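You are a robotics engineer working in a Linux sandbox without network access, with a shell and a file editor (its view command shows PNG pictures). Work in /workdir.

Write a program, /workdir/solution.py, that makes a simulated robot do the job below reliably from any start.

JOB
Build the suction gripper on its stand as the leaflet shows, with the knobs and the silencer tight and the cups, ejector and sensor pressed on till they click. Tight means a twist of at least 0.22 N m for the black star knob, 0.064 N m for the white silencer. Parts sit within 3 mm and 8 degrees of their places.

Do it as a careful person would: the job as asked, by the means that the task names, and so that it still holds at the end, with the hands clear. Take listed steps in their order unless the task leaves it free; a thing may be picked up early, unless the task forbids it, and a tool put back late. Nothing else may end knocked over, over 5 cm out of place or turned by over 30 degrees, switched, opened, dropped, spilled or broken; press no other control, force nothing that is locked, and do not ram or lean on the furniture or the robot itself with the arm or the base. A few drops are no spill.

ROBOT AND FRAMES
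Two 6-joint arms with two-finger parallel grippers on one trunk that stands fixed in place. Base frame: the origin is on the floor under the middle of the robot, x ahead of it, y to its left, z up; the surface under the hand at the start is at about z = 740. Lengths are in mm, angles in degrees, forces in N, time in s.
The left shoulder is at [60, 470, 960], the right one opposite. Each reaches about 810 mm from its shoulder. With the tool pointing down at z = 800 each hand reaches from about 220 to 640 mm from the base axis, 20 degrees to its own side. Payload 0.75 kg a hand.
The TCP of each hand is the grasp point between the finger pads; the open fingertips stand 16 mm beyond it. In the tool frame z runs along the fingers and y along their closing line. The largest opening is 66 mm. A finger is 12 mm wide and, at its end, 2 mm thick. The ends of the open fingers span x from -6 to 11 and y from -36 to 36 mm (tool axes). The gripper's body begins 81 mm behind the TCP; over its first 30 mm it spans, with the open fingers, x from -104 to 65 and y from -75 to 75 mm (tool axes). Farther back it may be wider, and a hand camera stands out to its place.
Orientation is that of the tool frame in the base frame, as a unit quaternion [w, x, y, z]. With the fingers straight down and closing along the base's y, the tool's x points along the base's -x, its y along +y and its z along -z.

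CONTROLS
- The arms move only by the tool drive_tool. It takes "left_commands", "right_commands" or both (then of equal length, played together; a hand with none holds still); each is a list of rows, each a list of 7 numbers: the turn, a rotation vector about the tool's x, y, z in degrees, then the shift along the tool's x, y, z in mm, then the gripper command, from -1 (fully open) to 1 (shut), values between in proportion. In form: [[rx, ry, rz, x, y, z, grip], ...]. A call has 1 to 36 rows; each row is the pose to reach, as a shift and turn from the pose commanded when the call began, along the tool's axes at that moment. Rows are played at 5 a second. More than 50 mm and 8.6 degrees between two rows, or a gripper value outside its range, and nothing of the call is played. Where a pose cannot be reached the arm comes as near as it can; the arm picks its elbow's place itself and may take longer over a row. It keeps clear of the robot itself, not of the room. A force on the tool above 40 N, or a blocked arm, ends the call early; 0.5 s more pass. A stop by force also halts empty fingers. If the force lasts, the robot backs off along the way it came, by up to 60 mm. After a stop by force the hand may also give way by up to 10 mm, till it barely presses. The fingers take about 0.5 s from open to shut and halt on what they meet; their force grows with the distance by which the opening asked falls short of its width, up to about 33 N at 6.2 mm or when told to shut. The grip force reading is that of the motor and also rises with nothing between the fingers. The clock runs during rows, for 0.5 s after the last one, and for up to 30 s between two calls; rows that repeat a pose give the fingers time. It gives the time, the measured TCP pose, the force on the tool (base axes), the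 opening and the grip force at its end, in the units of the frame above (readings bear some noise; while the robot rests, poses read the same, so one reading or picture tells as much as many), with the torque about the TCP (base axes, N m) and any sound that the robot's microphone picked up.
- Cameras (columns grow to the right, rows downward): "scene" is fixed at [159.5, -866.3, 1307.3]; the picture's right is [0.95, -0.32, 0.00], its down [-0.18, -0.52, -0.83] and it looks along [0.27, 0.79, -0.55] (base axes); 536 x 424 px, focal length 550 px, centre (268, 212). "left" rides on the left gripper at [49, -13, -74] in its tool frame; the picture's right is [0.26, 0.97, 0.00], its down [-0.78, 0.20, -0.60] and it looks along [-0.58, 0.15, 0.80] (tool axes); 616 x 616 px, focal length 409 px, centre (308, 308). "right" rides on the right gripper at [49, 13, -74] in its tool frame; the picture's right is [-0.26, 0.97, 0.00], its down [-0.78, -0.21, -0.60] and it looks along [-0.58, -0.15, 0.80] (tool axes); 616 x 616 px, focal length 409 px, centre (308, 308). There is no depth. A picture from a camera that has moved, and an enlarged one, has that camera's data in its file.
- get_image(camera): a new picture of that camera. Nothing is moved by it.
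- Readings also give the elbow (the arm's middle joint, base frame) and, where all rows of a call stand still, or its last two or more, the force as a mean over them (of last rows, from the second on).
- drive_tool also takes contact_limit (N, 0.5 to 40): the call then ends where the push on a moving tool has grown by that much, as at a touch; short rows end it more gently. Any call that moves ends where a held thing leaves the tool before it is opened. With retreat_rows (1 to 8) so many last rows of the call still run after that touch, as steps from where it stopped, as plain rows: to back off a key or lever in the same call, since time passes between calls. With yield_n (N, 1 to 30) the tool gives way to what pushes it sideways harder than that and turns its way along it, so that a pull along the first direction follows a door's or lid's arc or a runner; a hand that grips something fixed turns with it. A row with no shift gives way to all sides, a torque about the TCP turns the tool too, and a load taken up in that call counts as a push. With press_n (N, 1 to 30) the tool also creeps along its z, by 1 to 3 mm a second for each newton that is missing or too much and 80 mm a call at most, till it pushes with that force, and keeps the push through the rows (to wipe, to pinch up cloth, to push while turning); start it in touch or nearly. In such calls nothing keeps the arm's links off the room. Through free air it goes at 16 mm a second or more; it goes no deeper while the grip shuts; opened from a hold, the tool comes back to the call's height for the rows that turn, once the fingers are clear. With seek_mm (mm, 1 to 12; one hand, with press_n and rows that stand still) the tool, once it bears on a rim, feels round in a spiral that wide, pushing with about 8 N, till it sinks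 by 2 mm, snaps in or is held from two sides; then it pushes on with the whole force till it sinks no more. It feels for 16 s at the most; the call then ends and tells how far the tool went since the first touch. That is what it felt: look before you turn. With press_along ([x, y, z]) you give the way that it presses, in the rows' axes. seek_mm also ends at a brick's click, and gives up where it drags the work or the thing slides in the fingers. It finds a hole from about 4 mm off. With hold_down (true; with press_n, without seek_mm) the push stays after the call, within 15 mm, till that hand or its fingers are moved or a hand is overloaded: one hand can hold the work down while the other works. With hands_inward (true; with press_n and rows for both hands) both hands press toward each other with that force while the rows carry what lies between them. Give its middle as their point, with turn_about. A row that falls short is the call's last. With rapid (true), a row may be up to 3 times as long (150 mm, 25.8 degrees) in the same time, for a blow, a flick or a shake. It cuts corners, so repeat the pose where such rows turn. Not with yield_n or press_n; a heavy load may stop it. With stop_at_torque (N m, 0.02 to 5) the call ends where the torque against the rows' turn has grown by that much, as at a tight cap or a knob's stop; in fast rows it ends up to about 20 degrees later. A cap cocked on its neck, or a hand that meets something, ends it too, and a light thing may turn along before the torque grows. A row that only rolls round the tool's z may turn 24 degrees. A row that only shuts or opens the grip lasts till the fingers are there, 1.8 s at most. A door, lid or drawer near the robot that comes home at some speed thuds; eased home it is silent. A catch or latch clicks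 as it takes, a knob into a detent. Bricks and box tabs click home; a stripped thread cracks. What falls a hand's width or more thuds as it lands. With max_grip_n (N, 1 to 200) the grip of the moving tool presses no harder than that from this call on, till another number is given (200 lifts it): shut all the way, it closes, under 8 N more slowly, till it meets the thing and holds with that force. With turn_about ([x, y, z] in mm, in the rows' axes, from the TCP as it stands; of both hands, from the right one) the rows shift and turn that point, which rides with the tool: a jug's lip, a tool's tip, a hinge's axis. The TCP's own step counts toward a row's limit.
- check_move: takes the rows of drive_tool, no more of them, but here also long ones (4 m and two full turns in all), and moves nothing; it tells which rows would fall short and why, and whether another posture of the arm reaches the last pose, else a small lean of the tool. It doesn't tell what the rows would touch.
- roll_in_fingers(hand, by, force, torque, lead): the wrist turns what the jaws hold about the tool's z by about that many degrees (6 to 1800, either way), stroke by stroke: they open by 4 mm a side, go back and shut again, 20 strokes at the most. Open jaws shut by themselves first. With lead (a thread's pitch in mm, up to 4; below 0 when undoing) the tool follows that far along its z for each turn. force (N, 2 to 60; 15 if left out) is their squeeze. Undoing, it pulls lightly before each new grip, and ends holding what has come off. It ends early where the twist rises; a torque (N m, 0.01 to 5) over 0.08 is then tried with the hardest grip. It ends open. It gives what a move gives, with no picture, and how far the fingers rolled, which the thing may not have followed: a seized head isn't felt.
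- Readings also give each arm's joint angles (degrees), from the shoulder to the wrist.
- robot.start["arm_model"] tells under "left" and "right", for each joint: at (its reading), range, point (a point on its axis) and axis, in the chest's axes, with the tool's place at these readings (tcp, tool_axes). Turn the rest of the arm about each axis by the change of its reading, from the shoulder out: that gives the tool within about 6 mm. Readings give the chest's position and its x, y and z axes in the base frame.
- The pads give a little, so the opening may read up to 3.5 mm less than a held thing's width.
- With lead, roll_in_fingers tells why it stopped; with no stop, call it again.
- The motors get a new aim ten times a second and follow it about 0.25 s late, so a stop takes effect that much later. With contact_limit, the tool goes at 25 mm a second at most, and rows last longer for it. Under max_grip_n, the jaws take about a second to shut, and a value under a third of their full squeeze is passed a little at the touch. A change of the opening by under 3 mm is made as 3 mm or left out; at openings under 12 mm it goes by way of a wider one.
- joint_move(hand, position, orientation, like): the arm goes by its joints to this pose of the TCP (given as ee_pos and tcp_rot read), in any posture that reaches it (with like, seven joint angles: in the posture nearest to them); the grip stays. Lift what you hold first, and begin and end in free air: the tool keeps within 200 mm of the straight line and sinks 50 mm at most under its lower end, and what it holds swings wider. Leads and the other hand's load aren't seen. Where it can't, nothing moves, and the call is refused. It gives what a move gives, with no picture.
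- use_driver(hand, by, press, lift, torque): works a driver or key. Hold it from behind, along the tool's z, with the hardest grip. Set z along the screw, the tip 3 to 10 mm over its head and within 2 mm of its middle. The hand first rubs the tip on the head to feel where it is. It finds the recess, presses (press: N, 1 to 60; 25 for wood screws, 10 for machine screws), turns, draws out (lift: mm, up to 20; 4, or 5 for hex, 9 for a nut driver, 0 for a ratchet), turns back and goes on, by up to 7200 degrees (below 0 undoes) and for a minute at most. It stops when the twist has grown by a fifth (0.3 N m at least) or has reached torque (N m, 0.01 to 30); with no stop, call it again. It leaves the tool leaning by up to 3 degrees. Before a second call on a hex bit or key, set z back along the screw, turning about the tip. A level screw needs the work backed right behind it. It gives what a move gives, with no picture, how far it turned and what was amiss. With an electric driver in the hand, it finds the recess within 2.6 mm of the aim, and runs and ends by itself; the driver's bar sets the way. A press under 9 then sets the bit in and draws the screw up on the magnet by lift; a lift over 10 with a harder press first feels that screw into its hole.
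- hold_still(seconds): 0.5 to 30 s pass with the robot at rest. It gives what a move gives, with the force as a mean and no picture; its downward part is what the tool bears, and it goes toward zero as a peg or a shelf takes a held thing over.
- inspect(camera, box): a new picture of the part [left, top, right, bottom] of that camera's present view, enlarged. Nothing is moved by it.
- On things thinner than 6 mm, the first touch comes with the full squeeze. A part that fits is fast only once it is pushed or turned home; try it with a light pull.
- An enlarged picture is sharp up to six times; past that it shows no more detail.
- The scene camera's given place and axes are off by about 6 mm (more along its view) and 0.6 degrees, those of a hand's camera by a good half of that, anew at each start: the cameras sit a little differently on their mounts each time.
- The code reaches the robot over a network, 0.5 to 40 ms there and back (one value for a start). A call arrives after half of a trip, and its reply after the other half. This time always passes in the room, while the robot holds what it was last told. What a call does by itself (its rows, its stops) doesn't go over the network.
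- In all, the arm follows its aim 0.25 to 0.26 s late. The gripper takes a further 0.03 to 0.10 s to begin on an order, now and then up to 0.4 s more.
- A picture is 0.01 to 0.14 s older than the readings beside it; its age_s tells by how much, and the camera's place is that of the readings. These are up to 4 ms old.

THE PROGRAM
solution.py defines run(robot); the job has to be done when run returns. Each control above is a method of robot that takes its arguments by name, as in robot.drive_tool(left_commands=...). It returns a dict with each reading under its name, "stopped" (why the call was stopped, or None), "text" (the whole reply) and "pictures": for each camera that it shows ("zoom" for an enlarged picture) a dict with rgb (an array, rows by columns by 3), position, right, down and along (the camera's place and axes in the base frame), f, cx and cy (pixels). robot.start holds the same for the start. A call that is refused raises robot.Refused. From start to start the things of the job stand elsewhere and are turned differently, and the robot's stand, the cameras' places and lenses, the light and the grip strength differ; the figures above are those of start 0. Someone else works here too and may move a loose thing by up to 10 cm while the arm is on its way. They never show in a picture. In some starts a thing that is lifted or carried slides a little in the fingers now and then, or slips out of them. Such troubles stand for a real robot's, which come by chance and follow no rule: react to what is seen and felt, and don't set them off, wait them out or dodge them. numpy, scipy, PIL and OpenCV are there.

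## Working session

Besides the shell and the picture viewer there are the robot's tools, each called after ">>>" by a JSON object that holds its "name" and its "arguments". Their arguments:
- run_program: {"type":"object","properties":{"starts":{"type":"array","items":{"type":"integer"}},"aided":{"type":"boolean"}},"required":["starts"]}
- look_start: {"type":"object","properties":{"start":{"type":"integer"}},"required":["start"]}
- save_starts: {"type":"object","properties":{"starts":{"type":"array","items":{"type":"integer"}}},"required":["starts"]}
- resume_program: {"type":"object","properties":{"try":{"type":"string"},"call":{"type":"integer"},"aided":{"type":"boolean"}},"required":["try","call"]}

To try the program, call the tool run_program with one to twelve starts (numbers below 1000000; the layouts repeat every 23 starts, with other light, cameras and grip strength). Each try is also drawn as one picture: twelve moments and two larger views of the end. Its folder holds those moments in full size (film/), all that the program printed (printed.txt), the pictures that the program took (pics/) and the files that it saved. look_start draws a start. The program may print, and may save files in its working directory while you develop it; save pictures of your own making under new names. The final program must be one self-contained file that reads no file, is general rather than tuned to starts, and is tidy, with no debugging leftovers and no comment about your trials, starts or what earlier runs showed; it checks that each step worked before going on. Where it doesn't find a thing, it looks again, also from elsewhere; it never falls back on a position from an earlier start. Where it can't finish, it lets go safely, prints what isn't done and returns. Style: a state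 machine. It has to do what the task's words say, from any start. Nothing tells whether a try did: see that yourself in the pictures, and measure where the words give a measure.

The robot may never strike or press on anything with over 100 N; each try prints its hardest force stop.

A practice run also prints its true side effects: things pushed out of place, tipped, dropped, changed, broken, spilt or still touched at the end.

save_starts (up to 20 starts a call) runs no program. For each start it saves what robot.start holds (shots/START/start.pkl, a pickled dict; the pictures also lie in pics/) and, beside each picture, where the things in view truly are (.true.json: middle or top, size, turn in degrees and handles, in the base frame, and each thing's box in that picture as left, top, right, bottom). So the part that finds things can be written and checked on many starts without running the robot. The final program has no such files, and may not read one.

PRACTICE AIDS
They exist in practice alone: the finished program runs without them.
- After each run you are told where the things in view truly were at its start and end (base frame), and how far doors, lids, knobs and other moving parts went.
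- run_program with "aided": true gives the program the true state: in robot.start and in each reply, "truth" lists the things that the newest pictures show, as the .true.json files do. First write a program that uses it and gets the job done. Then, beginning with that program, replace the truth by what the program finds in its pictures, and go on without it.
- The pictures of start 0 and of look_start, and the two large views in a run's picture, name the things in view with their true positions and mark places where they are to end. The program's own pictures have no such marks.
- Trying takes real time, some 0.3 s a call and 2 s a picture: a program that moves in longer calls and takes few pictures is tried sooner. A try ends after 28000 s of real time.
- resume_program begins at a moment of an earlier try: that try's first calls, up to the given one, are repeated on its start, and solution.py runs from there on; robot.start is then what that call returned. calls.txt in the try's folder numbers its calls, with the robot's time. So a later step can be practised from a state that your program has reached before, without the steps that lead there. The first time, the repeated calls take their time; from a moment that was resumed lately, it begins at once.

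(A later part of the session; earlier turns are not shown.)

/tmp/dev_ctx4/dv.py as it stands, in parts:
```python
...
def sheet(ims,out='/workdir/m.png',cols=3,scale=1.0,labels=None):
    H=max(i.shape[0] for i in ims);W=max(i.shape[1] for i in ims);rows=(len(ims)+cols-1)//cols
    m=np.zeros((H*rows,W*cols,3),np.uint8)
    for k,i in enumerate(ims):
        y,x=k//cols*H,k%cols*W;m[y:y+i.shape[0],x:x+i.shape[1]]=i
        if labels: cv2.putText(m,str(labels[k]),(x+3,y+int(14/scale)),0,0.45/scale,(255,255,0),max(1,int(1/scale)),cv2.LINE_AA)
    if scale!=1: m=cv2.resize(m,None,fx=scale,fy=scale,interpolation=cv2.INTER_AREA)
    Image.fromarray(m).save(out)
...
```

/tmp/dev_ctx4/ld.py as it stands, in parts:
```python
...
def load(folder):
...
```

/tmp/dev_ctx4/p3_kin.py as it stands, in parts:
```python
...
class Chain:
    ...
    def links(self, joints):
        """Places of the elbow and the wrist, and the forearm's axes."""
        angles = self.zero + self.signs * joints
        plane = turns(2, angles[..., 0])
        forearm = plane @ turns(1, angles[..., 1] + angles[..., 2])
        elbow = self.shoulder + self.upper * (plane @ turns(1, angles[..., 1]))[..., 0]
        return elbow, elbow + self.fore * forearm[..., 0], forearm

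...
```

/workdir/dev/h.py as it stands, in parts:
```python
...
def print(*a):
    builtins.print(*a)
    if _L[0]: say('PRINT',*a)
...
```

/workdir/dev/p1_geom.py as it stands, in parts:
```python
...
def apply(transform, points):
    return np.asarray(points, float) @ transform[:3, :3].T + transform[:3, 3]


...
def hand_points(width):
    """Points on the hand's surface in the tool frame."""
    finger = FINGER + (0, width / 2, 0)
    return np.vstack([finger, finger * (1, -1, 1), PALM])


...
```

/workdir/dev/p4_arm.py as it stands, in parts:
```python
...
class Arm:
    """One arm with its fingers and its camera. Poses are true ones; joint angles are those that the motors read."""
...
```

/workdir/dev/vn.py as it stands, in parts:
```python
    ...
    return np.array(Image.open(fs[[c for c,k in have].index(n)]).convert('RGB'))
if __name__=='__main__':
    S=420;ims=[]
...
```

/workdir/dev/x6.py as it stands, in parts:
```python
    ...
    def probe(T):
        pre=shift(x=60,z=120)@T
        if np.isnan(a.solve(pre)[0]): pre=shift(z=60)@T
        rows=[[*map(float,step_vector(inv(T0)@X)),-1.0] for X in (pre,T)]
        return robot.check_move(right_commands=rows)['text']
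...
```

```bash
cd /workdir/dev; cat p9_job.py
```

```text
# ---------------------------------------------------------------- the job

# Each thread's turns, the rise of torque in N m that shows it to be tight, and a squeeze that slips soon after.
THREADS = {"knob": (6.4, 0.27, 24), "silencer": (3.0, 0.1, 20)}
BITE = 24
PUSHES = (7, 13, 19, 27)
TOPS = {"sensor": (44, 0), "ejector": (26, 12), "cup": (29, 0)}  # the height where fingertips can press, and their opening
ASIDES = 8  # the most parts that are put aside
PATIENCE = 9  # setbacks in a row, after which the work is given up


class Setback(Exception):
    """A step has not had the outcome that it should have."""


def require(condition, trouble):
    if not condition:
        raise Setback(trouble)


class Job:
    def __init__(self, robot):
        self.robot, self.world = robot, World()
        self.arms = [Arm(robot, side) for side in ("left", "right")]
        self.active = None  # the arm that is out of its parking place
        self.seat = self.part = self.move = None
        self.origin = self.goal = self.target = None  # the part's pose at its pick and at its goal, and the tool's pose there
        self.failed_state, self.failures, self.searches = None, 0, 0
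        self.clearing, self.asides = False, 0  # whether the part is only being put aside, and how many have been

    def step(self, state):
        """Runs one state and gives the next one."""
        try:
            return getattr(self, state)()
        except (Setback, self.robot.Refused) as trouble:
            print(f"{self.seat.name if self.seat else 'stand'}, {state}: {trouble}")
            self.failed_state = state
            return "recover"

    # ---- moving

    def park(self, arm):
        place = arm.chain.shoulder + (230, 0, 120)
        arm.follow(route(arm, arm.solve(facing(arm, place)), self.world.obstacles()))
        self.active = None

    def go(self, arm, tool):
        """Takes an arm to a tool pose through free air, once the other arm is out of the way."""
        goal = arm.solve(tool)
        if np.isnan(goal[0]):
            return False
        if self.active not in (None, arm):
            self.park(self.active)
        self.active = arm
        return arm.follow(route(arm, goal, self.world.obstacles()))

    def view_from(self, arm, tools):
        """A picture from the first of the tool poses that is within reach and clear of everything."""
        obstacles, points = self.world.obstacles(), carried_points(arm)
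        for tool in tools:
            if np.isfinite(arm.solve(tool)[0]) and room(obstacles, apply(tool, points), 25.0) >= 25:
                self.go(arm, tool)
                return arm.picture()
        return None

    # ---- getting to know the table

    def locate_stand(self):
        world = self.world
        views = [HandView(arm, self.robot.start["pictures"][arm.side]) for arm in self.arms]
        for arm in sorted(self.arms, key=lambda arm: -abs(arm.tool[1, 3])):
            self.park(arm)
        places = [(arm, np.array([x, y * np.sign(arm.chain.shoulder[1]), TABLE]))
                  for x, y in ((420, 100), (420, 300), (330, 0), (520, 200)) for arm in self.arms]
        while views or places:
            if not views:
                arm, place = places.pop(0)
                views.append(self.view_from(arm, [viewpoint(arm, place, 430, lean) for lean in (0, 10, 20)]))
            view = views.pop(0)
            fit = view and find_stand(view)
            if fit:
                place = view.camera @ fit.place
                world.stand = pose((*place[:2, 3], TABLE), turn(heading(place[:3, 0]) * EZ))
                return "calibrate"
        return "finish"

    def calibrate(self):
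        world = self.world
        for arm in self.arms:
            for distance, lean, roll, sway in ((340, 0, 0, 0), (240, 0, 70, 0), (260, 0, 0, 22), (240, 20, 0, 0),
                                               (260, 0, 0, -22), (240, 0, -70, 0), (280, -22, 0, 0)):
                beam = apply(world.stand, BEAM * EZ)
                view = self.view_from(arm, [viewpoint(arm, beam, distance + 4 * more, lean + more, roll, sway)
                                            for more in range(0, 50, 6)])
                fit = view and find_stand(view)
                if fit:
                    world.sights.append((view, fit))
                    world.calibrate()
            own = [view for view, _ in world.sights if view.arm is arm]
            if len(own) < 3:
                return "finish"
            arm.seen_mount = find_mount(own)
            world.calibrate()
            world.balance(own)
        views = [view for view, _ in world.sights]
        world.find_leaflet(views[::2])
        for view in views:
            world.observe(view)
        return "survey"

    def survey(self, done=lambda: False):
        """Looks at the table from above until every cell that can be shown has been seen; each search looks from elsewhere."""
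        world, other = self.world, self.searches
        for arm in sorted(self.arms, key=lambda arm: arm is not self.active):
            side = np.sign(arm.chain.shoulder[1])
            tools = [facing(arm, arm.chain.shoulder + (*turn(-side * angle * EZ)[:2, 0] * radius, 110 - 25 * other), lean, roll)
                     for angle in range(-5 * other, 61, 12) for radius in (230, 330, 430, 520)
                     for lean in (-22, 0) for roll in (0, 60, -60)]
            tools = np.array([tool for tool in tools if np.isfinite(arm.solve(tool)[0]) and tool[0, 3] < 560])
            view = HandView(arm, self.robot.start["pictures"][arm.side])
            free = np.uint8(~view.hidden(view.bodies(), 22))
            shows = []
            for camera in tools @ arm.mount:
                pixels, sight = view.project(apply(inv(camera), CELLS)), camera[:3, 3] - CELLS
                near = norm(sight, axis=-1) < np.minimum(620, 1.6 * sight[..., 2])
                shows.append(near & view.inside(pixels, 22) & (view.sample(free, pixels) > 0))
            shows = np.array(shows) & (side * CELLS[..., 1] > -20) & world.wanted()
            while not done():
                gains = (shows & ~world.seen).sum((1, 2))
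                if gains.max() < 12:
                    break
                best = gains.argmax()
                shows[best] = False
                view = self.view_from(arm, [tools[best]])
                if view:
                    world.observe(view)
        return "choose"

    # ---- taking a part

    def planner(self, part, without=(), seats=()):
        return Planner(self.world, self.arms, part, self.world.obstacles([part, *without], seats), 0.4 * self.failures)

    def plan(self):
        """The next move of the chosen part."""
        planner = self.planner(self.part)
        return planner.aside() if self.clearing else planner.to_seat(self.seat)

    def in_the_way(self):
        """A loose part that has to be put aside now, so that it or a neighbour can be taken when its turn comes."""
        world, seats, gone = self.world, [], []
        for step_seats in STEPS:
            seats += [seat for seat in step_seats if seat.name not in world.fitted]
            parts = [part for part in world.loose if any(seat.kind == part.kind for seat in step_seats)]
            for part in parts:
                if self.planner(part, gone, seats).can_pick():
                    continue
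                near = sorted(world.loose, key=lambda other: norm(other.middle - part.middle))
                count = next((count for count in range(1, 6) if self.planner(part, near[:count]).can_pick()), 0)
                if count and self.planner(near[count - 1]).aside():
                    return near[count - 1]
            gone += parts
        return None

    def choose(self):
        """Takes the first step of the leaflet that is not done, and pairs its seats with the loose parts."""
        world = self.world
        seats = next(filter(None, ([seat for seat in seats if seat.name not in world.fitted] for seats in STEPS)), None)
        if seats is None:
            return "finish"
        self.seat, self.part = seats[0], self.in_the_way() if self.asides < ASIDES else None
        self.clearing = self.part is not None
        if self.clearing:
            self.asides += 1
            return "approach"
        seats = [seat for seat in seats if seat.kind == self.seat.kind]
        parts = [part for part in world.loose if part.kind == self.seat.kind]
        if not parts:
            return "search"
        moves = [[planner.to_seat(seat, direct=True) for seat in seats] for planner in map(self.planner, parts)]
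        costs = np.array([[min(move.cost, 8) if move else 8 for move in row] for row in moves])
        part, seat = min(zip(*linear_sum_assignment(costs)), key=lambda pair: costs[pair])
        self.seat, self.part = seats[seat], parts[part]
        return "approach"

    def sight_part(self, view, reach):
        """Refines the place of the chosen part by a close picture."""
        part = self.part
        turns = [spin(z=yaw) for yaw in ((0, 20, -20) if part.kind == "knob" and reach > 5 else (0,))]
        fit = track(view, SHAPES[part.kind], inv(view.camera) @ part.place, [0.4, 0.4, 10, 6, 6, 1.5],
                    view.bodies(self.world.furniture()), level_frame(part), reach, turns)
        note("part", view, fit)
        if fit.support < 0.55:
            return False
        say("moved", step_vector(inv(part.place @ level_frame(part)) @ view.camera @ fit.place @ level_frame(part)))
        place = view.camera @ fit.place
        part.place = place if part.kind in (*PERIODS, "knob") else nearest_twin(part.kind, place, part.place)
        if part not in self.world.loose:
            self.world.loose.append(part)
        return True

    def approach(self):
        """Takes a close look at the part on the way to it."""
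        part = self.part
        move = self.plan()
        require(move, "no grasp is within reach")
        arm, pick = move.arm, part.place @ move.pick
        arm.opening = OPEN
        ways = (170, 140, 200) if part.kind == "arm" else (100, 70, 130)
        view = self.view_from(arm, [pick @ shift(z=-way) for way in ways]
                              + [viewpoint(arm, part.middle, 240, lean) for lean in range(0, 50, 8)])
        require(view, "there is no place to look from")
        self.world.observe(view)
        if not self.sight_part(view, 10.0):
            self.world.loose = [each for each in self.world.loose if each is not part]
            raise Setback("the part is not where it was")
        self.move = self.plan()
        require(self.move, "no grasp is within reach")
        return "grasp"

    def grasp(self):
        part, move, arm = self.part, self.move, self.move.arm
        arm.opening = move.openings[0]
        require(self.go(arm, shift(z=move.grasp.rise) @ part.place @ move.pick), "the way to the part is blocked")
        require(self.sight_part(arm.picture(), 5.0), "the part is not where it was")
        pick = part.place @ move.pick
        require(arm.settle(shift(z=move.grasp.rise - 6) @ pick, -EZ), "the hand does not settle over the part")
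        require(arm.descend(pick, nudges=2) < 3.5, "the fingers do not get down to the part")
        arm.set_opening(0, max_grip_n=200)
        say("closed", arm.width, step_vector(inv(pick) @ arm.tool))
        require(move.grasp.least < arm.width < move.grasp.width + 3 + move.grasp.skew / 6, "the fingers have missed the part")
        self.world.loose.remove(part)
        self.origin = pick @ inv(move.put)
        arm.load, arm.clicked = Part(part.kind, inv(move.put)), False
        require(arm.advance(RISE * EZ), "the part does not lift")
        return "align"

    # ---- putting it in its place

    def measure_load(self, view):
        load, arm = view.arm.load, view.arm
        others, pads = view.bodies(self.world.furniture()), inv(load.place) @ shift(*self.move.grasp.pad)
        fit = track(view, arm.load_solids, inv(arm.mount) @ load.place, [0.7, 1.5, 1.5, 2.5, 0.4, 3], others, pads, 5.0)
        if fit.support < 0.75:
            note("load0", view, fit)
            slides = [shift(*-way * view.tool[2, :3]) @ spin(y=tilt) for way in (0, 8, -8) for tilt in (0, 12, -12)]
            slid = track(view, arm.load_solids, inv(arm.mount) @ load.place, [1, 10, 2, 6, 0.5, 6], others, pads, 6.0, slides)
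            fit = slid if slid.support > fit.support + 0.08 else fit
        note("load", view, fit)
        say("in hand", step_vector(arm.mount @ fit.place @ self.move.put))
        if fit.support > 0.5:
            load.place = arm.mount @ fit.place
        require(fit.support > 0.5 or not self.move.seated, "the part does not show in the fingers")

    def measure_seat(self, view):
        """The seat's pose as this picture shows it: first the whole stand is fitted, then what carries the seat."""
        world, seat, load = self.world, self.seat, view.arm.load
        held = [self.part.body if load is None else (view.arm.load_solids, view.tool @ load.place)]
        fitted = [part.body for part in world.fitted.values()]
        fit = track(view, STAND, inv(view.camera) @ world.stand, [0.3, 0.3, 0.3, 2, 2, 1.5], view.bodies(held + fitted),
                    inv(world.stand) @ world.seat_pose(seat), 6.0)
        note("stand", view, fit)
        require(fit.support > 0.4 or fit.expected < 120, "the stand is not where it was")
        drift = view.camera @ fit.place @ inv(world.stand) if fit.support > 0.4 and fit.count > 25 else np.eye(4)
        say("drift", step_vector(inv(world.seat_pose(seat)) @ drift @ world.seat_pose(seat)))
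        base, place = world.fitted[seat.base].body if seat.base else (ON_BEAM, world.stand)
        others = [(solids, drift @ each) for solids, each in [(CRADLE, world.stand), (ON_BEAM, world.stand)] + fitted
                  if solids is not base or each is not place]
        fit = Fit(view, base, inv(view.camera) @ drift @ place, [0.3, 0.3, 0.8, 1, 1, 0.4], view.bodies(held + others),
                  (9, 5, 3, 2), shift(*seat.place[:3, 3]))
        note("base", view, fit)
        say("base", step_vector(inv(drift @ place @ seat.place) @ view.camera @ fit.place @ seat.place))
        return (view.camera @ fit.place if fit.count > 12 else drift @ place) @ seat.place

    def measure(self):
        """Looks at the load and at its goal; gives the load's offset from the goal, in the base frame."""
        move, arm = self.move, self.move.arm
        require(arm.width > move.grasp.least, "the part has left the fingers")
        view = arm.picture()
        self.measure_load(view)
        held = view.tool @ arm.load.place
        self.goal = nearest_twin(arm.load.kind, self.measure_seat(view) if move.seated else move.goal, held)
        self.target = self.goal @ inv(arm.load.place)
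        say("OFFSET", (held - self.goal)[:3, 3], turn_vector(held @ inv(self.goal)))
        return (held - self.goal)[:3, 3]

    def align(self):
        move, arm = self.move, self.move.arm
        entry = self.seat.entry if move.seated else 0.0
        require(self.go(arm, shift(z=entry + HOVER) @ move.goal @ move.put), "the way is blocked")
        offset = self.measure()
        if not move.seated:
            return "set_down"
        for attempt in range(4):
            require(arm.settle(shift(z=entry + 6) @ self.target, -EZ, 0.8), "the hand does not settle over the seat")
            if norm(self.measure()[:2]) < 1.1 + 0.2 * attempt:
                break
        return "insert"

    def set_down(self):
        arm = self.move.arm
        require(arm.settle(shift(z=HOVER - 4) @ self.target, -EZ, 3.0), "the hand does not settle over the table")
        require(arm.descend(shift(z=-1.5) @ self.target, 3.0, 2) < 5, "the part does not get down to the table")
        say("down miss", (arm.tool - self.target)[:3, 3])
        return "release"

    def insert(self):
        seat, arm = self.seat, self.move.arm
        arm.descend(shift(z=seat.entry - 7) @ self.target, 3.0, 0)
        if self.measure()[2] > seat.entry - 2:
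            arm.seek()
            require(self.measure()[2] < seat.entry - 2, "the part does not go on")
        if seat.kind in SCREWED:
            return "screw"
        short = arm.descend(self.target, nudges=1)
        say("insert miss", (arm.tool - self.target)[:3, 3])
        if seat.kind in PRESSED:
            return "press"
        require(short < 4, "the part does not go down")
        return "release"

    def press(self):
        self.move.arm.push_home(PUSHES[:-1])
        return "release" if self.move.arm.clicked else "thumb"

    def thumb(self):
        """Presses with the fingertips on the top of a part that would rather slide in the fingers."""
        arm, (top, opening) = self.move.arm, TOPS[self.seat.kind]
        touch = shift(*apply(self.goal, top * EZ) - apply(self.target, TIP)) @ self.target
        if arm.load:
            arm.set_opening(self.move.openings[1])
            arm.load = None
        arm.advance(EZ * (touch[2, 3] + 18 - arm.tool[2, 3]))
        arm.set_opening(opening)
        require(arm.settle(shift(z=14) @ touch, -EZ), "the hand does not settle over the part")
        arm.descend(shift(z=2) @ touch, 3.0)
        arm.push_home(PUSHES)
        require(arm.clicked, "the part does not click")
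        arm.advance(EZ * 12)
        return "release"

    def strokes(self, hold):
        """Joint paths, a degree apart, of the clockwise turns round the seat's axis that begin with a tool pose in the seat."""
        path = self.move.arm.solve(np.array([self.goal @ spin(z=-angle) @ hold for angle in range(720)]))
        return np.split(path, np.flatnonzero(~(abs(np.diff(path, axis=0)).max(1) < 8)) + 1)

    def regrip(self, path, stride, squeeze):
        """Lets go, centres the hand on a stroke's path and takes hold again at its beginning."""
        arm = self.move.arm
        arm.set_opening(self.move.grasp.width + 14)
        back = path[max(1, abs(path - arm.joints).sum(1).argmin())::-1]
        arm.sense = np.zeros(6)
        require(arm.play(arm.between(arm.command, back[0] + arm.lag(back[0]), 6.0)) and arm.trace(back, stride), "the hand is blocked")
        arm.sense = np.zeros(6)
        arm.recover_command(0.5)
        arm.command = path[0] + arm.lag(path[0])
        arm.set_opening(0, max_grip_n=squeeze)
        require(arm.width > self.move.grasp.least, "the fingers have missed the part")

    def screw(self):
        """Runs the part down in long strokes, and near the thread's end in short bites, until two in a row meet the twist."""
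        move, arm = self.move, self.move.arm
        turns, rise, squeeze = THREADS[self.seat.kind]
        level = (inv(self.goal) @ arm.tool @ arm.load.place)[2, 3]
        path = self.strokes(shift(z=level - 3) @ inv(arm.load.place))[0]
        full = max(self.strokes(shift(z=1) @ move.put), key=len)
        stride = int(np.clip(100 / max(abs(move.grasp.lean), 1), 5, 20))
        to_go, readings, tight = int(360 * (turns - 0.8)), [], 0
        while tight < 2:
            require(to_go > -2500, "the thread does not come to an end")
            if tight or len(path) <= BITE:
                self.regrip(full, stride, squeeze)
                path = full
            if to_go > BITE:
                count = min(to_go, len(path) - 1)
                if not arm.trace(path[:count + 1], stride, stop_at_torque=rise):
                    count, to_go = len(path), len(path)
            else:
                count = BITE
                arm.trace(path[:count + 1], 6)
            path, to_go = path[count:], to_go - count
            readings.append(arm.twist)
            say("bite", to_go, arm.twist, (arm.tool - self.target)[:3, 3])
            tight = tight + 1 if arm.twist > min(np.median(readings), 0.2) + rise else 0
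            to_go = min(to_go, 0) if tight else to_go
        return "release"

    def release(self):
        move, arm, part = self.move, self.move.arm, self.part
        arm.set_opening(move.openings[1])
        part.place = nearest_twin(part.kind, self.world.seat_pose(self.seat) if move.seated else move.goal, self.goal)
        arm.load = None
        arm.advance(EZ * max(self.target[2, 3] + move.grasp.rise - arm.tool[2, 3], 5))
        return "verify" if move.seated else "check_spot"

    def check_spot(self):
        self.part.doubt = 1000
        require(self.sight_part(self.move.arm.picture(), 8.0), "the part is not where it was put")
        if not self.clearing:
            return "approach"
        self.failures = 0
        return "choose"

    def verify(self):
        """Makes sure that the part sits on its seat, from other sides too if the first picture leaves a doubt."""
        part, world, arm = self.part, self.world, self.move.arm
        turns = [spin(z=yaw) for yaw in ((0, 20, -20) if part.kind == "knob" else (0,))]
        for roll in (None, 0, 70, -70):
            view = arm.picture() if roll is None else self.view_from(
                arm, [viewpoint(arm, part.middle, 200, lean, roll) for lean in range(10, 60, 6)])
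            if view is None:
                continue
            seat = nearest_twin(part.kind, self.measure_seat(view), part.place)
            fit = track(view, SHAPES[part.kind], inv(view.camera) @ seat, [1, 1, 15 if part.kind == "knob" else 2, 1, 1, 2],
                        view.bodies(world.furniture()), reach=3.0, variants=turns)
            note("seated", view, fit)
            offset = inv(seat) @ view.camera @ fit.place
            say("VERIFY", step_vector(offset))
            if fit.support > 0.55 and norm(offset[:3, 3]) < 3.5:
                part.place = part.place @ offset
                world.fitted[self.seat.name] = part
                self.failures = self.searches = 0
                return "choose"
        raise Setback("the part is not on its seat")

    # ---- when something has gone wrong

    def recover(self):
        """Gets the hand clear after a setback and decides where to take the work up again."""
        arm, move = self.active, self.move
        self.failures += 1
        if self.failures > PATIENCE + 3:
            return "report"
        if self.failed_state == "thumb" and self.failures < 4:
            return "thumb"
        at_seat = self.failed_state in ("insert", "press", "screw")
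        if arm and arm.load and (self.failed_state == "screw" or arm.width < move.grasp.least):
            if at_seat:
                return "release"
            self.part.place, arm.load = arm.tool @ arm.load.place, None
        if arm:
            if not arm.load:
                arm.set_opening(max(arm.opening, arm.width + 12))
            arm.advance(EZ * (self.seat.entry + 10 if at_seat else 30))
        if arm and arm.load:
            if self.failures % 3 == 0 or self.failures >= PATIENCE:
                move.goal, move.seated, move.openings = self.origin, False, move.openings[:1] * 2
            return "align"
        if self.failures >= PATIENCE or self.seat is None:
            return "finish"
        return "approach" if self.part in self.world.loose else "look_round"

    def look_round(self):
        """Looks from above at the table round the place where the part was last known to be."""
        place = np.r_[self.part.middle[:2], TABLE]
        arm = min(self.arms, key=lambda arm: norm(arm.chain.shoulder - place) - 100 * (arm is self.active))
        arm.opening = OPEN
        for roll in (50, -50):
            view = self.view_from(arm, [viewpoint(arm, place, 300 + 3 * lean, lean, roll) for lean in range(0, 60, 6)])
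            if view:
                self.world.observe(view)
        return "choose"

    def search(self):
        self.searches += 1
        if self.searches > 3:
            print(f"No part was found for the {self.seat.name}.")
            return "finish"
        self.world.seen[:] = False
        return self.survey(lambda: any(part.kind == self.seat.kind for part in self.world.loose))

    def finish(self):
        """Takes the hands clear."""
        for arm in self.arms:
            arm.opening = OPEN if arm.load is None else arm.opening
            self.park(arm)
        return "report"

    def report(self):
        undone = [seat.name for seats in STEPS for seat in seats if seat.name not in self.world.fitted]
        print("Not done: " + ", ".join(undone) + "." if undone else "The suction gripper is built.")
        return "done"


def run(robot):
    job, state = Job(robot), "locate_stand"
    while state != "done":
        state = job.step(state)
```

```bash
cd /workdir/dev; cat p2_vision.py; cat rp.py t36.py; cat ../sm.py ../lg.sh
```

```text
# ---------------------------------------------------------------- edges in pictures

# Look of each material: red against green, yellow against blue, brightness.
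LOOKS = {
    "table": (-0.04, 0.0, 0.0), "metal": (0.0, -0.02, 0.0), "steel": (0.0, 0.0, 0.0),
    "cream": (0.0, 0.17, 0.0), "brass": (0.25, 0.75, 0.0), "yellow": (0.2, 0.75, 0.0),
    "red": (1.2, 0.5, 0.0), "blue": (-0.45, -0.85, 0.0), "navy": (-0.05, -0.6, 0.0), "green": (-0.6, 0.1, 0.0),
    "grey": (0.0, -0.11, 0.0), "white": (0.0, 0.0, 0.15), "black": (0.0, 0.0, -0.4), "unknown": (0.0, 0.0, 0.0),
}


def edge_strength(change, contrast):
    """How much a change of look across an edge (0 to 1) speaks for an edge with the expected contrast."""
    expected = (change * contrast).sum(-1) / np.maximum((contrast ** 2).sum(-1), 0.02)
    return np.maximum(np.tanh(expected / 0.3), 0.6 * np.tanh(norm(change, axis=-1) / 0.05) * (expected > -0.1))


class View:
    """A picture with its optics; points are given in the camera's frame."""

    def __init__(self, picture, gains=(1.0, 1.0, 1.0)):
        self.rgb = picture["rgb"]
        self.f = float(picture["f"])
        self.centre = np.array([picture["cx"], picture["cy"]]) - 0.5
        self.read = pose(picture["position"], nearest_rotation([picture[k] for k in ("right", "down", "along")]))
        self.size = np.array(self.rgb.shape[1::-1])
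        self.balance(gains)

    def balance(self, gains):
        self.colour = cv2.GaussianBlur(self.rgb.astype(np.float32), (0, 0), 0.7) * np.float32(gains)
        red, green, blue = cv2.split(self.colour)
        self.light = (red + green + blue) / 3
        level = self.light + 18
        self.looks = cv2.merge([(red - green) / level, ((red + green) / 2 - blue) / level, 0.3 * np.log(level)])

    def project(self, points):
        points = np.asarray(points, float)
        return self.centre + self.f * points[..., :2] / np.maximum(points[..., 2:], 1.0)

    def rays(self, pixels):
        pixels = np.asarray(pixels, float)
        return np.concatenate([(pixels - self.centre) / self.f, np.ones(pixels.shape[:-1] + (1,))], axis=-1)

    def inside(self, pixels, margin=0.0):
        return np.all((pixels >= margin) & (pixels <= self.size - 1 - margin), axis=-1)

    def sample(self, image, pixels):
        pixels = np.float32(pixels)
        return cv2.remap(image, pixels[..., 0], pixels[..., 1], cv2.INTER_LINEAR, borderMode=cv2.BORDER_REPLICATE)

    def strips(self, image, pixels, normals, offsets):
        """The image along each normal, averaged over a strip three pixels wide."""
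        lines = pixels[:, None] + offsets[None, :, None] * normals[:, None]
        tangents = (normals[:, ::-1] * (1, -1))[:, None]
        return sum(self.sample(image, lines + side * tangents) for side in (-1, 0, 1)) / 3

    def cast(self, bodies, pixels):
        """Index of the first solid behind each pixel (-1 for none), counted through the (solids, pose) bodies."""
        rays = self.rays(pixels)
        depth, hit, index = np.full(len(rays), np.inf), np.full(len(rays), -1), -1
        for solids, place in bodies:
            eye, local = inv(place)[:3, 3], rays @ place[:3, :3]
            for solid in solids:
                index += 1
                corners = apply(place, solid.corners)
                if corners[:, 2].max() < 2:
                    continue
                near = np.arange(len(rays))
                if corners[:, 2].min() > 2:
                    outline = self.project(corners)
                    near = np.flatnonzero(np.all((pixels >= outline.min(0)) & (pixels <= outline.max(0)), axis=1))
                if not len(near):
                    continue
                slope = local[near] @ solid.planes[:, :3].T
                crossing = -(solid.planes[:, :3] @ eye + solid.planes[:, 3]) / np.where(slope == 0, 1e-12, slope)
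                enter = np.where(slope < 0, crossing, 0).max(1)
                leave = np.where(slope >= 0, crossing, np.inf).min(1)
                first = (enter < leave) & (enter < depth[near])
                depth[near[first]], hit[near[first]] = enter[first], index
        return hit

    def outline(self, bodies, spacing=5.0):
        """Visible outline points of the first body: place in that body, normal in the picture, expected contrast."""
        solids, place = bodies[0]
        points, normals, owners, sources = [], [], [], []
        for index, solid in enumerate(solids):
            corners = apply(place, solid.corners)
            pixels = self.project(corners)
            outside = np.any(pixels.max(0) < 0) or np.any(pixels.min(0) > self.size)
            if outside or corners[:, 2].min() < 15 or solid.material == "unknown":
                continue
            start = cv2.convexHull(np.float32(pixels), returnPoints=False).ravel()
            end = np.roll(start, -1)
            sides = pixels[end] - pixels[start]
            reached = np.r_[0, np.cumsum(norm(sides, axis=1))]
            count = max(8, int(reached[-1] / spacing))
            along = (np.arange(count) + 0.5) * reached[-1] / count
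            side = np.searchsorted(reached, along) - 1
            share = ((along - reached[side]) / (reached[side + 1] - reached[side]))[:, None]
            points.append(solid.corners[start[side]] * (1 - share) + solid.corners[end[side]] * share)
            normals.append(unit(sides[side][:, ::-1] * (1, -1)))
            owners.append(np.full(count, index))
            sources.append(np.c_[np.full(count, index), start[side], end[side], share])
        if not points:
            return np.zeros((0, 3)), np.zeros((0, 2)), np.zeros((0, 3))
        points, normals, owners, sources = map(np.concatenate, (points, normals, owners, sources))
        pixels = self.project(apply(place, points))
        keep = self.inside(pixels, 4)
        points, normals, owners, pixels, sources = (a[keep] for a in (points, normals, owners, pixels, sources))
        offsets = (-0.6, -1.8, 0.6, 2.5)
        hits = self.cast(bodies, np.vstack([pixels + d * normals for d in offsets])).reshape(len(offsets), -1)
        names = np.array([s.material for group, _ in bodies for s in group] + ["table"])
        looks = np.array([LOOKS[name] for name in names])
        contrast = looks[hits[0]] - looks[hits[2]]
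        keep = (hits[0] == owners) & (names[hits[0]] == names[hits[1]]) & (names[hits[2]] == names[hits[3]])
        inner, outer = names[hits[0]], names[hits[2]]
        keep &= ((norm(contrast, axis=1) > 0.09) | (inner == "steel")) & (inner != outer) & (outer != "unknown")
        self.sources = sources[keep]
        return points[keep], normals[keep], contrast[keep]

    def edges(self, pixels, normals, contrast, reach):
        """Offset along each normal to the likeliest edge, and how clear that edge is."""
        offsets = np.arange(-reach - 1.5, reach + 1.51, 0.5)
        looks = self.strips(self.looks, pixels, normals, offsets)
        strength = edge_strength(looks[:, :-4] - looks[:, 4:], contrast[:, None])
        peaks = (strength[:, 1:-1] >= strength[:, :-2]) & (strength[:, 1:-1] >= strength[:, 2:])
        strength, offsets = strength[:, 1:-1] * peaks, offsets[3:-3]
        best, rows = (strength * (1 - 0.4 * (offsets / reach) ** 2)).argmax(1), np.arange(len(pixels))
        clarity, found = np.clip((strength[rows, best] - 0.15) / 0.5, 0, 1), offsets[best]
        # Plain colours mix evenly across an edge, so they place it without bias.
        colours = self.strips(self.colour, pixels + found[:, None] * normals, normals, np.arange(-2.5, 2.51, 0.5))
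        profile = np.einsum("ijk,ik->ij", colours, unit(colours[:, 1] - colours[:, -2]))
        drop = profile[:, :-2] - profile[:, 2:]
        best = drop[:, 1:-1].argmax(1) + 1
        before, top, after = drop[rows, best - 1], drop[rows, best], drop[rows, best + 1]
        fine = np.clip(0.5 * (before - after) / np.minimum(before - 2 * top + after, -1e-6), -0.5, 0.5)
        return found + 0.5 * (best - 4 + fine), clarity

    def slide(self, bodies, reach):
        """Moves the first body across the line of sight, by up to reach pixels, to where its outline fits best."""
        place = bodies[0][1]
        points, normals, contrast = self.outline(bodies, 4.0)
        if len(points) < 8:
            return place, 0.0
        points, normals, contrast = (a[::len(points) // 120 + 1] for a in (points, normals, contrast))
        seen = apply(place, points)
        steps = np.arange(-(reach // 1.5), reach // 1.5 + 1) * 1.5
        moves = np.stack(np.meshgrid(steps, steps), axis=-1).reshape(-1, 2)
        pixels, across = self.project(seen)[:, None] + moves, 1.3 * normals[:, None]
        change = self.sample(self.looks, pixels - across) - self.sample(self.looks, pixels + across)
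        merit = edge_strength(change, contrast[:, None]).mean(0) * (1 - 0.1 * (norm(moves, axis=1) / reach) ** 2)
        best = merit.argmax()
        return shift(*moves[best] * seen[:, 2].mean() / self.f) @ place, float(merit[best])


class Fit:
    """Pose of a body in the camera's frame, refined from a guess by the edges of its outline.

    spread is the guess's uncertainty about and along the axes of the frame `axes` (given in the body).
    """

    def __init__(self, view, solids, guess, spread, others=(), reaches=(6, 3, 2), axes=np.eye(4), start=None, spacing=4.0):
        prior = np.diag(1 / np.square(np.asarray(spread, float)))
        self.place, self.information = guess if start is None else start, prior
        self.count, self.support, self.error = 0, 0.0, np.inf
        for reach in reaches:
            points, normals, contrast = view.outline([(solids, self.place), *others], spacing)
            self.expected = len(points)
            if len(points) < 8:
                return
            pixels = view.project(apply(self.place, points))
            offsets, clarity = view.edges(pixels, normals, contrast, reach)
            targets = (pixels * normals).sum(1) + offsets
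            local = apply(inv(axes), points)
            for scale in np.geomspace(max(reach / 2, 0.6), max(reach / 6, 0.6), 5):
                frame = self.place @ axes
                seen = apply(frame, local)
                miss = targets - (view.project(seen) * normals).sum(1)
                slope = np.c_[normals, -(normals * seen[:, :2]).sum(1) / seen[:, 2]] * view.f / seen[:, 2:]
                slope = slope @ frame[:3, :3]
                slope = np.c_[np.radians(np.cross(local, slope)), slope]
                weight = 0.6 * clarity / (1 + (miss / scale) ** 2) ** 2 / (1 + scale ** 2)
                self.information = prior + (slope.T * weight) @ slope
                pull = prior @ step_vector(inv(guess @ axes) @ frame)
                change = np.linalg.solve(self.information, slope.T @ (weight * miss) - pull)
                self.place = frame @ step(change) @ inv(axes)
        good = (clarity > 0.3) & (abs(miss) < 1.3)
        weight = np.where(norm(contrast, axis=1) > 0.09, 1.0, np.where(good, 0.5, 0.1))  # bare steel may not show at all
        self.count, self.support = int(good.sum()), float(np.average(good, weights=weight))
        self.error = float(np.sqrt(np.mean(miss[good] ** 2))) if good.any() else np.inf
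        self.marks = points, normals, targets, good

    @property
    def spread(self):
        return np.sqrt(np.diag(np.linalg.inv(self.information)))


def track(view, solids, guess, spread, others, axes=np.eye(4), reach=8.0, variants=(np.eye(4),)):
    """The best fit of a body within reach (in mm) of a guess, or of variants of it given in the frame `axes`."""
    fits = []
    for variant in variants:
        start = guess @ axes @ variant @ inv(axes)
        slid, _ = view.slide([(solids, start), *others], reach * view.f / (guess @ axes)[2, 3])
        for begin in (slid, start) if variant is variants[0] else (slid,):
            fits.append(Fit(view, solids, guess, spread, others, (9, 5, 3, 2), axes, begin))
            if fits[-1].support > 0.88 and len(variants) == 1:
                return fits[-1]
    return max(fits, key=lambda fit: fit.support - 0.2 * min(fit.error, 2))
"""offline replay of a recorded run"""
from dv import *
exec(compile(open(os.path.dirname(os.path.abspath(__file__))+'/h.py').read(),'h.py','exec'))
np.set_printoptions(precision=2,suppress=True,linewidth=170)
def folder(run): return run if '/' in run else sorted(glob.glob(f'/workdir/runs/{run}*'))[0]
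class Replay:
    class Refused(Exception): pass
    def __init__(s,run):
        s.dir=folder(run);s.start=pickle.load(open(s.dir+'/start.pkl','rb'));s.rec={n:(k,r) for n,k,r in pickle.load(open(s.dir+'/rec.pkl','rb'))[0]};s.n=0
        fs=sorted(f for f in glob.glob(s.dir+'/pics/*.png') if not f.split('/')[-1].startswith('000'))
        have=[(n,c) for n,(_,r) in s.rec.items() for c in r.get('pictures',{})];s.files=dict(zip(have,fs[len(fs)-len(have):]))
    def reply(s,n):
        r=dict(s.rec[n][1]);r['pictures']={c:dict(p,rgb=np.array(Image.open(s.files[n,c]).convert('RGB'))) for c,p in r.get('pictures',{}).items()};return r
    def __getattr__(s,k):
        def call(**kw):
            s.n+=1;assert s.rec[s.n][0]==k,(s.n,k,s.rec[s.n][0]);return s.reply(s.n)
        return call
    def job(s,n,state='*'):
        """the job at the last checkpoint at or before call n"""
        fs=glob.glob(s.dir+f'/ck_*_{state}.pkl');f=max((f for f in fs if int(f.split('ck_')[1].split('_')[0])<=n),key=lambda f:(int(f.split('ck_')[1].split('_')[0]),os.path.getmtime(f)))
        job,s.state=_load(f,s);s.n=_N[0];return job
    def view(s,job,n):
        side=list(s.rec[n][1]['pictures'])[0];arm=job.arms[side=='right']
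        m=max(k for k in s.rec if k<n and 'clock' in s.rec[k][1]);arm.take(s.rec[m][1]);v=HandView(arm,s.reply(n)['pictures'][side]);v.truth=s.rec[n][1].get('truth');return v
"""planner test on the surveyed layouts"""
from rp import *
import ld,time
def jobs():
    seen=set()
    for d in sorted(glob.glob('/workdir/runs/0[3-9]*_start*'))[::-1]:
        n=int(d.split('start')[1]);cks=sorted(glob.glob(d+'/ck_*_choose.pkl'),key=lambda f:int(f.split('ck_')[1].split('_')[0]))
        if n%23 in seen or not cks or int(cks[0].split('ck_')[1].split('_')[0])>90: continue
        seen.add(n%23);yield n%23,(lambda d=d,c=cks[0]:_load(c,type('R',(),dict(start=None)))[0])
    for f in glob.glob('runs/01[56]_start*'):
        n=int(f.split('start')[1])
        if n in seen: continue
        def mk(f=f):
            job,V=ld.load(f);job.world.loose,job.world.table=pickle.load(open(f+'/parts.pkl','rb'));j=Job(job.robot);j.arms=job.arms;j.world.__dict__.update(job.world.__dict__);return j
        yield n,mk
J=sorted(jobs(),key=lambda j:j[0]);sel=[int(a) for a in sys.argv[3:]]
for n,mk in [j for j in J if not sel or j[0] in sel][int(sys.argv[1])::int(sys.argv[2])]:
    job=mk();w=job.world;job.asides=0;job.failures=0;out=[];T=time.time()
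    while job.choose()=='approach':
        p=job.part;txt=('*' if job.clearing else '')+p.kind;odd=job.clearing
        for leg in range(5):
            t=time.time();m=job.plan()
            if m is None: txt+=f' NONE{p.middle[:2].round()}';odd=True;break
            sk=turn_vector(m.pick@inv(m.put));txt+=f' {m.arm.side[0]}{m.grasp.lean}w{m.grasp.width:.0f}'+(f's{norm(sk):.0f}' if norm(sk)>1 else '')+(f' t{time.time()-t:.0f}' if time.time()-t>6 else '')
            odd|=norm(sk)>1 or leg>(p.kind in LYING) or (m.seated and abs(m.grasp.lean)>(0 if p.kind in SCREWED else 22))
            p.place=m.goal
            if m.seated or job.clearing: break
        if not job.clearing: w.loose.remove(p);p.place=w.seat_pose(job.seat);w.fitted[job.seat.name]=p
        if odd: out.append(txt)
    print(n,w.stand[:2,3].round(),len(w.fitted),'; '.join(out),f'({time.time()-T:.0f}s)')
"""sm.py RUN.. : one line per move"""
import sys,glob,re
for run in sys.argv[1:]:
  for d in sorted(glob.glob(f'/workdir/runs/{run}*')):
    print('==',d.split('/')[-1]);line='';st=''
    def nums(s): return [float(x) for x in re.findall(r'-?\d+\.?\d*(?:e-?\d+)?',s)]
    def f(v): return ','.join(f'{x:.1f}' for x in v)
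    for l in open(d+'/log.txt'):
        t=l.strip()
        if not l.startswith(' '):
            st=t.split()[0]
            if st=='approach':
                if line: print(line)
                line=re.sub(r'approach |star |cross ','',t).replace('left ','L').replace('right ','R').replace(' @','@')
            elif st=='set_down': line+=' DOWN'
            elif st in('recover','look_round','search','finish','thumb'): line+=' '+st.upper()
        elif t.startswith('move '): w=t.split();line+=f' {w[1][0]}{w[3]}'
        elif re.match(r'(part|load0?|stand|base|seated) sup',t):
            v=nums(t.split('sup')[1])
            if v[0]<0.7: line+=f' {t.split()[0]}{int(v[0]*100)}/{int(v[1])}'
        elif t.startswith('moved'):
            v=nums(t)
            if max(map(abs,v[3:]))>3: line+=' mv'+f(v[3:])
        elif t.startswith('closed'): v=nums(t);line+=f' w{v[0]:.0f}'+(' pm'+f(v[4:]) if max(map(abs,v[4:]))>2 else '')
        elif t.startswith('in hand'): ih=nums(t)
        elif t.startswith('OFFSET'):
            v=nums(t)
            if st=='insert': line+=' IN'+f(v[:3])+' h'+f([ih[1],ih[3],ih[5]])
            elif st=='align': line+='.'
        elif t.startswith('VERIFY'): v=nums(t);line+=' V'+f(v[3:])
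        elif t.startswith('PRINT'): line+=' !'+t.split(': ')[-1][:34]
        elif t.startswith('bite'): v=nums(t);line+=f' b{v[0]:.0f}:{v[1]:.2f}' if v[1]>0.22 else ''
        elif re.match(r'\d+ \d+s',t):
            if 'seek_mm' in t: line+=' SEEK'
            if 'heard' in t: line+=' <'+t.split('heard: ')[1].split()[0]+' '+t.split(' F[')[1].split(']')[0].split(', ')[2]+'>'
            if 'stopped' in t: line+=' STOP('+t.split()[0]+':'+t.split('): ')[-1][:38]+')'
    print(line)
#!/bin/bash
# lg.sh RUN [from-pattern]
f=$(ls -d /workdir/runs/$1* | head -1)/log.txt
sed -n "/${2:-^choose}/,\$p" $f | grep -v ' pic ' | sed 's/ sd \[.*//; s/ M\[[^]]*\]//; s/  */ /g; s/ drive//; s/ \(left_co\|right_c\)=/ /' | cut -c1-330
```

```bash
cd /workdir/dev; cat dv.py | head -30; cat > t38.py <<'E'
from rp import *
import re,collections
out=pickle.load(open('/workdir/runs/032_start0/probe.pkl','rb'))
c=collections.Counter(re.sub(r'-?\d+\.?\d*','N',t)[:170] for T,j,t in out)
for k,v in c.most_common(12): builtins.print(v,k)
E
python3 t38.py
```

```text
import sys,pickle,json,glob,os
_D=os.path.dirname(os.path.abspath(__file__))
for _f in sorted(glob.glob(_D+'/p[0-9]_*.py')): exec(compile(open(_f).read(),_f,'exec'))
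from PIL import Image
np.set_printoptions(precision=2,suppress=True,linewidth=170)
def draw(view,bodies,fit=None,scale=1,spacing=3.0):
    im=cv2.resize(view.rgb,None,fx=scale,fy=scale,interpolation=cv2.INTER_CUBIC)
    if fit is not None and hasattr(fit,'marks'):
        pts,_,_,good=fit.marks
    else:
        pts=view.outline(bodies,spacing)[0];good=np.ones(len(pts),bool)
    for u,g in zip(view.project(apply(bodies[0][1],pts)),good):
        cv2.circle(im,tuple(np.int32(((u+0.5)*scale-0.5)*16)),12,(0,255,0) if g else (255,0,255),-1,cv2.LINE_AA,4)
    return im
def wire(im,view,solids,place,col=(255,255,0),scale=1):
    for s in solids:
        c=apply(place,s.corners)
        if c[:,2].min()<5: continue
        h=cv2.convexHull(np.float32((view.project(c)+0.5)*scale-0.5))
        cv2.polylines(im,[np.int32(h*16)],True,col,1,cv2.LINE_AA,4)
    return im
def sheet(ims,out='/workdir/m.png',cols=3,scale=1.0,labels=None):
    H=max(i.shape[0] for i in ims);W=max(i.shape[1] for i in ims);rows=(len(ims)+cols-1)//cols
    m=np.zeros((H*rows,W*cols,3),np.uint8)
    for k,i in enumerate(ims):
        y,x=k//cols*H,k%cols*W;m[y:y+i.shape[0],x:x+i.shape[1]]=i
        if labels: cv2.putText(m,str(labels[k]),(x+3,y+int(14/scale)),0,0.45/scale,(255,255,0),max(1,int(1/scale)),cv2.LINE_AA)
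    if scale!=1: m=cv2.resize(m,None,fx=scale,fy=scale,interpolation=cv2.INTER_AREA)
    Image.fromarray(m).save(out)
def multifit(scene,P0,sig,views,reaches=(8,5,3,2,2),spacing=5.0,verbose=True):
443 every row is in reach
77 right hand would fall short: row N (row N: the arm would meet the robot's body; short by N mm and N degrees; no clear posture reaches the last pose from here)
70 right hand would fall short: row N, N (row N: joint N at its end (N is at the shoulder); short by N mm and N degrees; another posture of the arm reaches the last pose)
44 right hand would fall short: row N (row N: the arm would meet the robot's body; short by N mm and N degrees; no clear posture reaches the last pose from here; it does wit
18 right hand would fall short: row N, N (row N: the arm would meet the other arm; short by N mm and N degrees; another posture of the arm reaches the last pose)
16 right hand would fall short: row N, N (row N: the arm would meet the other arm; short by N mm and N degrees; no clear posture reaches the last pose from here; it does wit
9 right hand would fall short: row N, N (row N: joint N at its end (N is at the shoulder); short by N mm and N degrees; no clear posture reaches the last pose from here; it
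8 right hand would fall short: row N, N (row N: joint N at its end (N is at the shoulder); short by N mm and N degrees; no clear posture reaches the last pose from here)
7 right hand would fall short: row N (row N: the arm would meet the other arm; short by N mm and N degrees; another posture of the arm reaches the last pose)
2 right hand would fall short: row N (row N: the arm would meet the other arm; short by N mm and N degrees; no clear posture reaches the last pose from here; it does with t
2 right hand would fall short: row N (row N: the arm is stretched; short by N mm and N degrees; another posture of the arm reaches the last pose)
2 right hand would fall short: row N, N (row N: the arm would meet the other arm; short by N mm and N degrees; no clear posture reaches the last pose from here)
```

```bash
cd /workdir/dev; cat > t38.py <<'E'
from rp import *
import re,collections
out=pickle.load(open('/workdir/runs/032_start0/probe.pkl','rb'))
st=pickle.load(open('/workdir/runs/031_start1/start.pkl','rb'))
st=pickle.load(open('/workdir/shots/0/start.pkl','rb'))
a=Arm(type('R',(),dict(start=st)),'right')
ok=[(T,j) for T,j,t in out if t.startswith('every')];bad=[(T,j,t) for T,j,t in out if "robot's body" in t]
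builtins.print(len(ok),len(bad),collections.Counter(t.split('(')[0]+t.split('(')[1][:6] for T,j,t in bad))
H=hand_points(66)
def pts(T,j):
    e,w,_=a.chain.links(j);return apply(T,H),e,w
import matplotlib
matplotlib.use('Agg');import matplotlib.pyplot as plt
f,ax=plt.subplots(2,2,figsize=(14,10))
for L,c in((ok,'g'),([b[:2] for b in bad],'r')):
    for T,j in L:
        p,e,w=pts(T,j);m=p[p[:,0].argmin()]
        ax[0,0].plot(m[1],m[0],c+'.');ax[0,1].plot(m[0],m[2],c+'.');ax[1,0].plot(w[1],w[0],c+'.');ax[1,1].plot(w[0],w[2],c+'.')
for x,t in zip(ax.flat,('hand min x: y,x','hand min x: x,z','wrist y,x','wrist x,z')): x.set_title(t);x.grid()
plt.tight_layout();plt.savefig('/workdir/m.png',dpi=70)
E
python3 t38.py
```

```text
443 121 Counter({'right hand would fall short: row 2 row 2:': 121})Traceback (most recent call last):
  File "/workdir/dev/t38.py", line 12, in <module>
    import matplotlib
ModuleNotFoundError: No module named 'matplotlib'
```

```bash
cd /workdir/dev; cat > t38.py <<'E'
from rp import *
import re,collections
out=pickle.load(open('/workdir/runs/032_start0/probe.pkl','rb'))
st=pickle.load(open('/workdir/shots/0/start.pkl','rb'))
a=Arm(type('R',(),dict(start=st)),'right')
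ok=[(T,j) for T,j,t in out if t.startswith('every')];bad=[(T,j,t) for T,j,t in out if "robot's body" in t]
H=hand_points(66)
def pts(T,j):
    e,w,_=a.chain.links(j);return apply(T,H),e,w
def plot(series,xr,yr,title,W=520,Hh=400):
    im=np.full((Hh,W,3),255,np.uint8)
    fx=lambda x:int((x-xr[0])/(xr[1]-xr[0])*(W-1));fy=lambda y:int(Hh-1-(y-yr[0])/(yr[1]-yr[0])*(Hh-1))
    for g in range(-1000,1400,100):
        if xr[0]<=g<=xr[1]: cv2.line(im,(fx(g),0),(fx(g),Hh),(210,)*3);cv2.putText(im,str(g),(fx(g),Hh-4),0,0.35,(0,0,0))
        if yr[0]<=g<=yr[1]: cv2.line(im,(0,fy(g)),(W,fy(g)),(210,)*3);cv2.putText(im,str(g),(2,fy(g)),0,0.35,(0,0,0))
    for P,c in series:
        for x,y in P: cv2.circle(im,(fx(x),fy(y)),2,c,-1)
    cv2.putText(im,title,(60,14),0,0.5,(0,0,200));return im
if __name__=='__main__':
    R=[]
    for L in(ok,[b[:2] for b in bad]):
        R.append(np.array([np.r_[p[p[:,0].argmin()],w,e] for p,e,w in (pts(T,j) for T,j in L)]))
    C=((0,160,0),(255,0,0))
    sheet([plot([(r[:,i],c) for r,c in zip(R,C)],xr,yr,t) for i,xr,yr,t in(([1,0],(-750,400),(-50,420),'hand minx: y,x'),([0,2],(-50,420),(730,1200),'hand minx: x,z'),([4,3],(-750,400),(-50,520),'wrist y,x'),([3,5],(-50,520),(850,1250),'wrist x,z'))],cols=2)
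E
python3 t38.py
```

```text
(no output)
```

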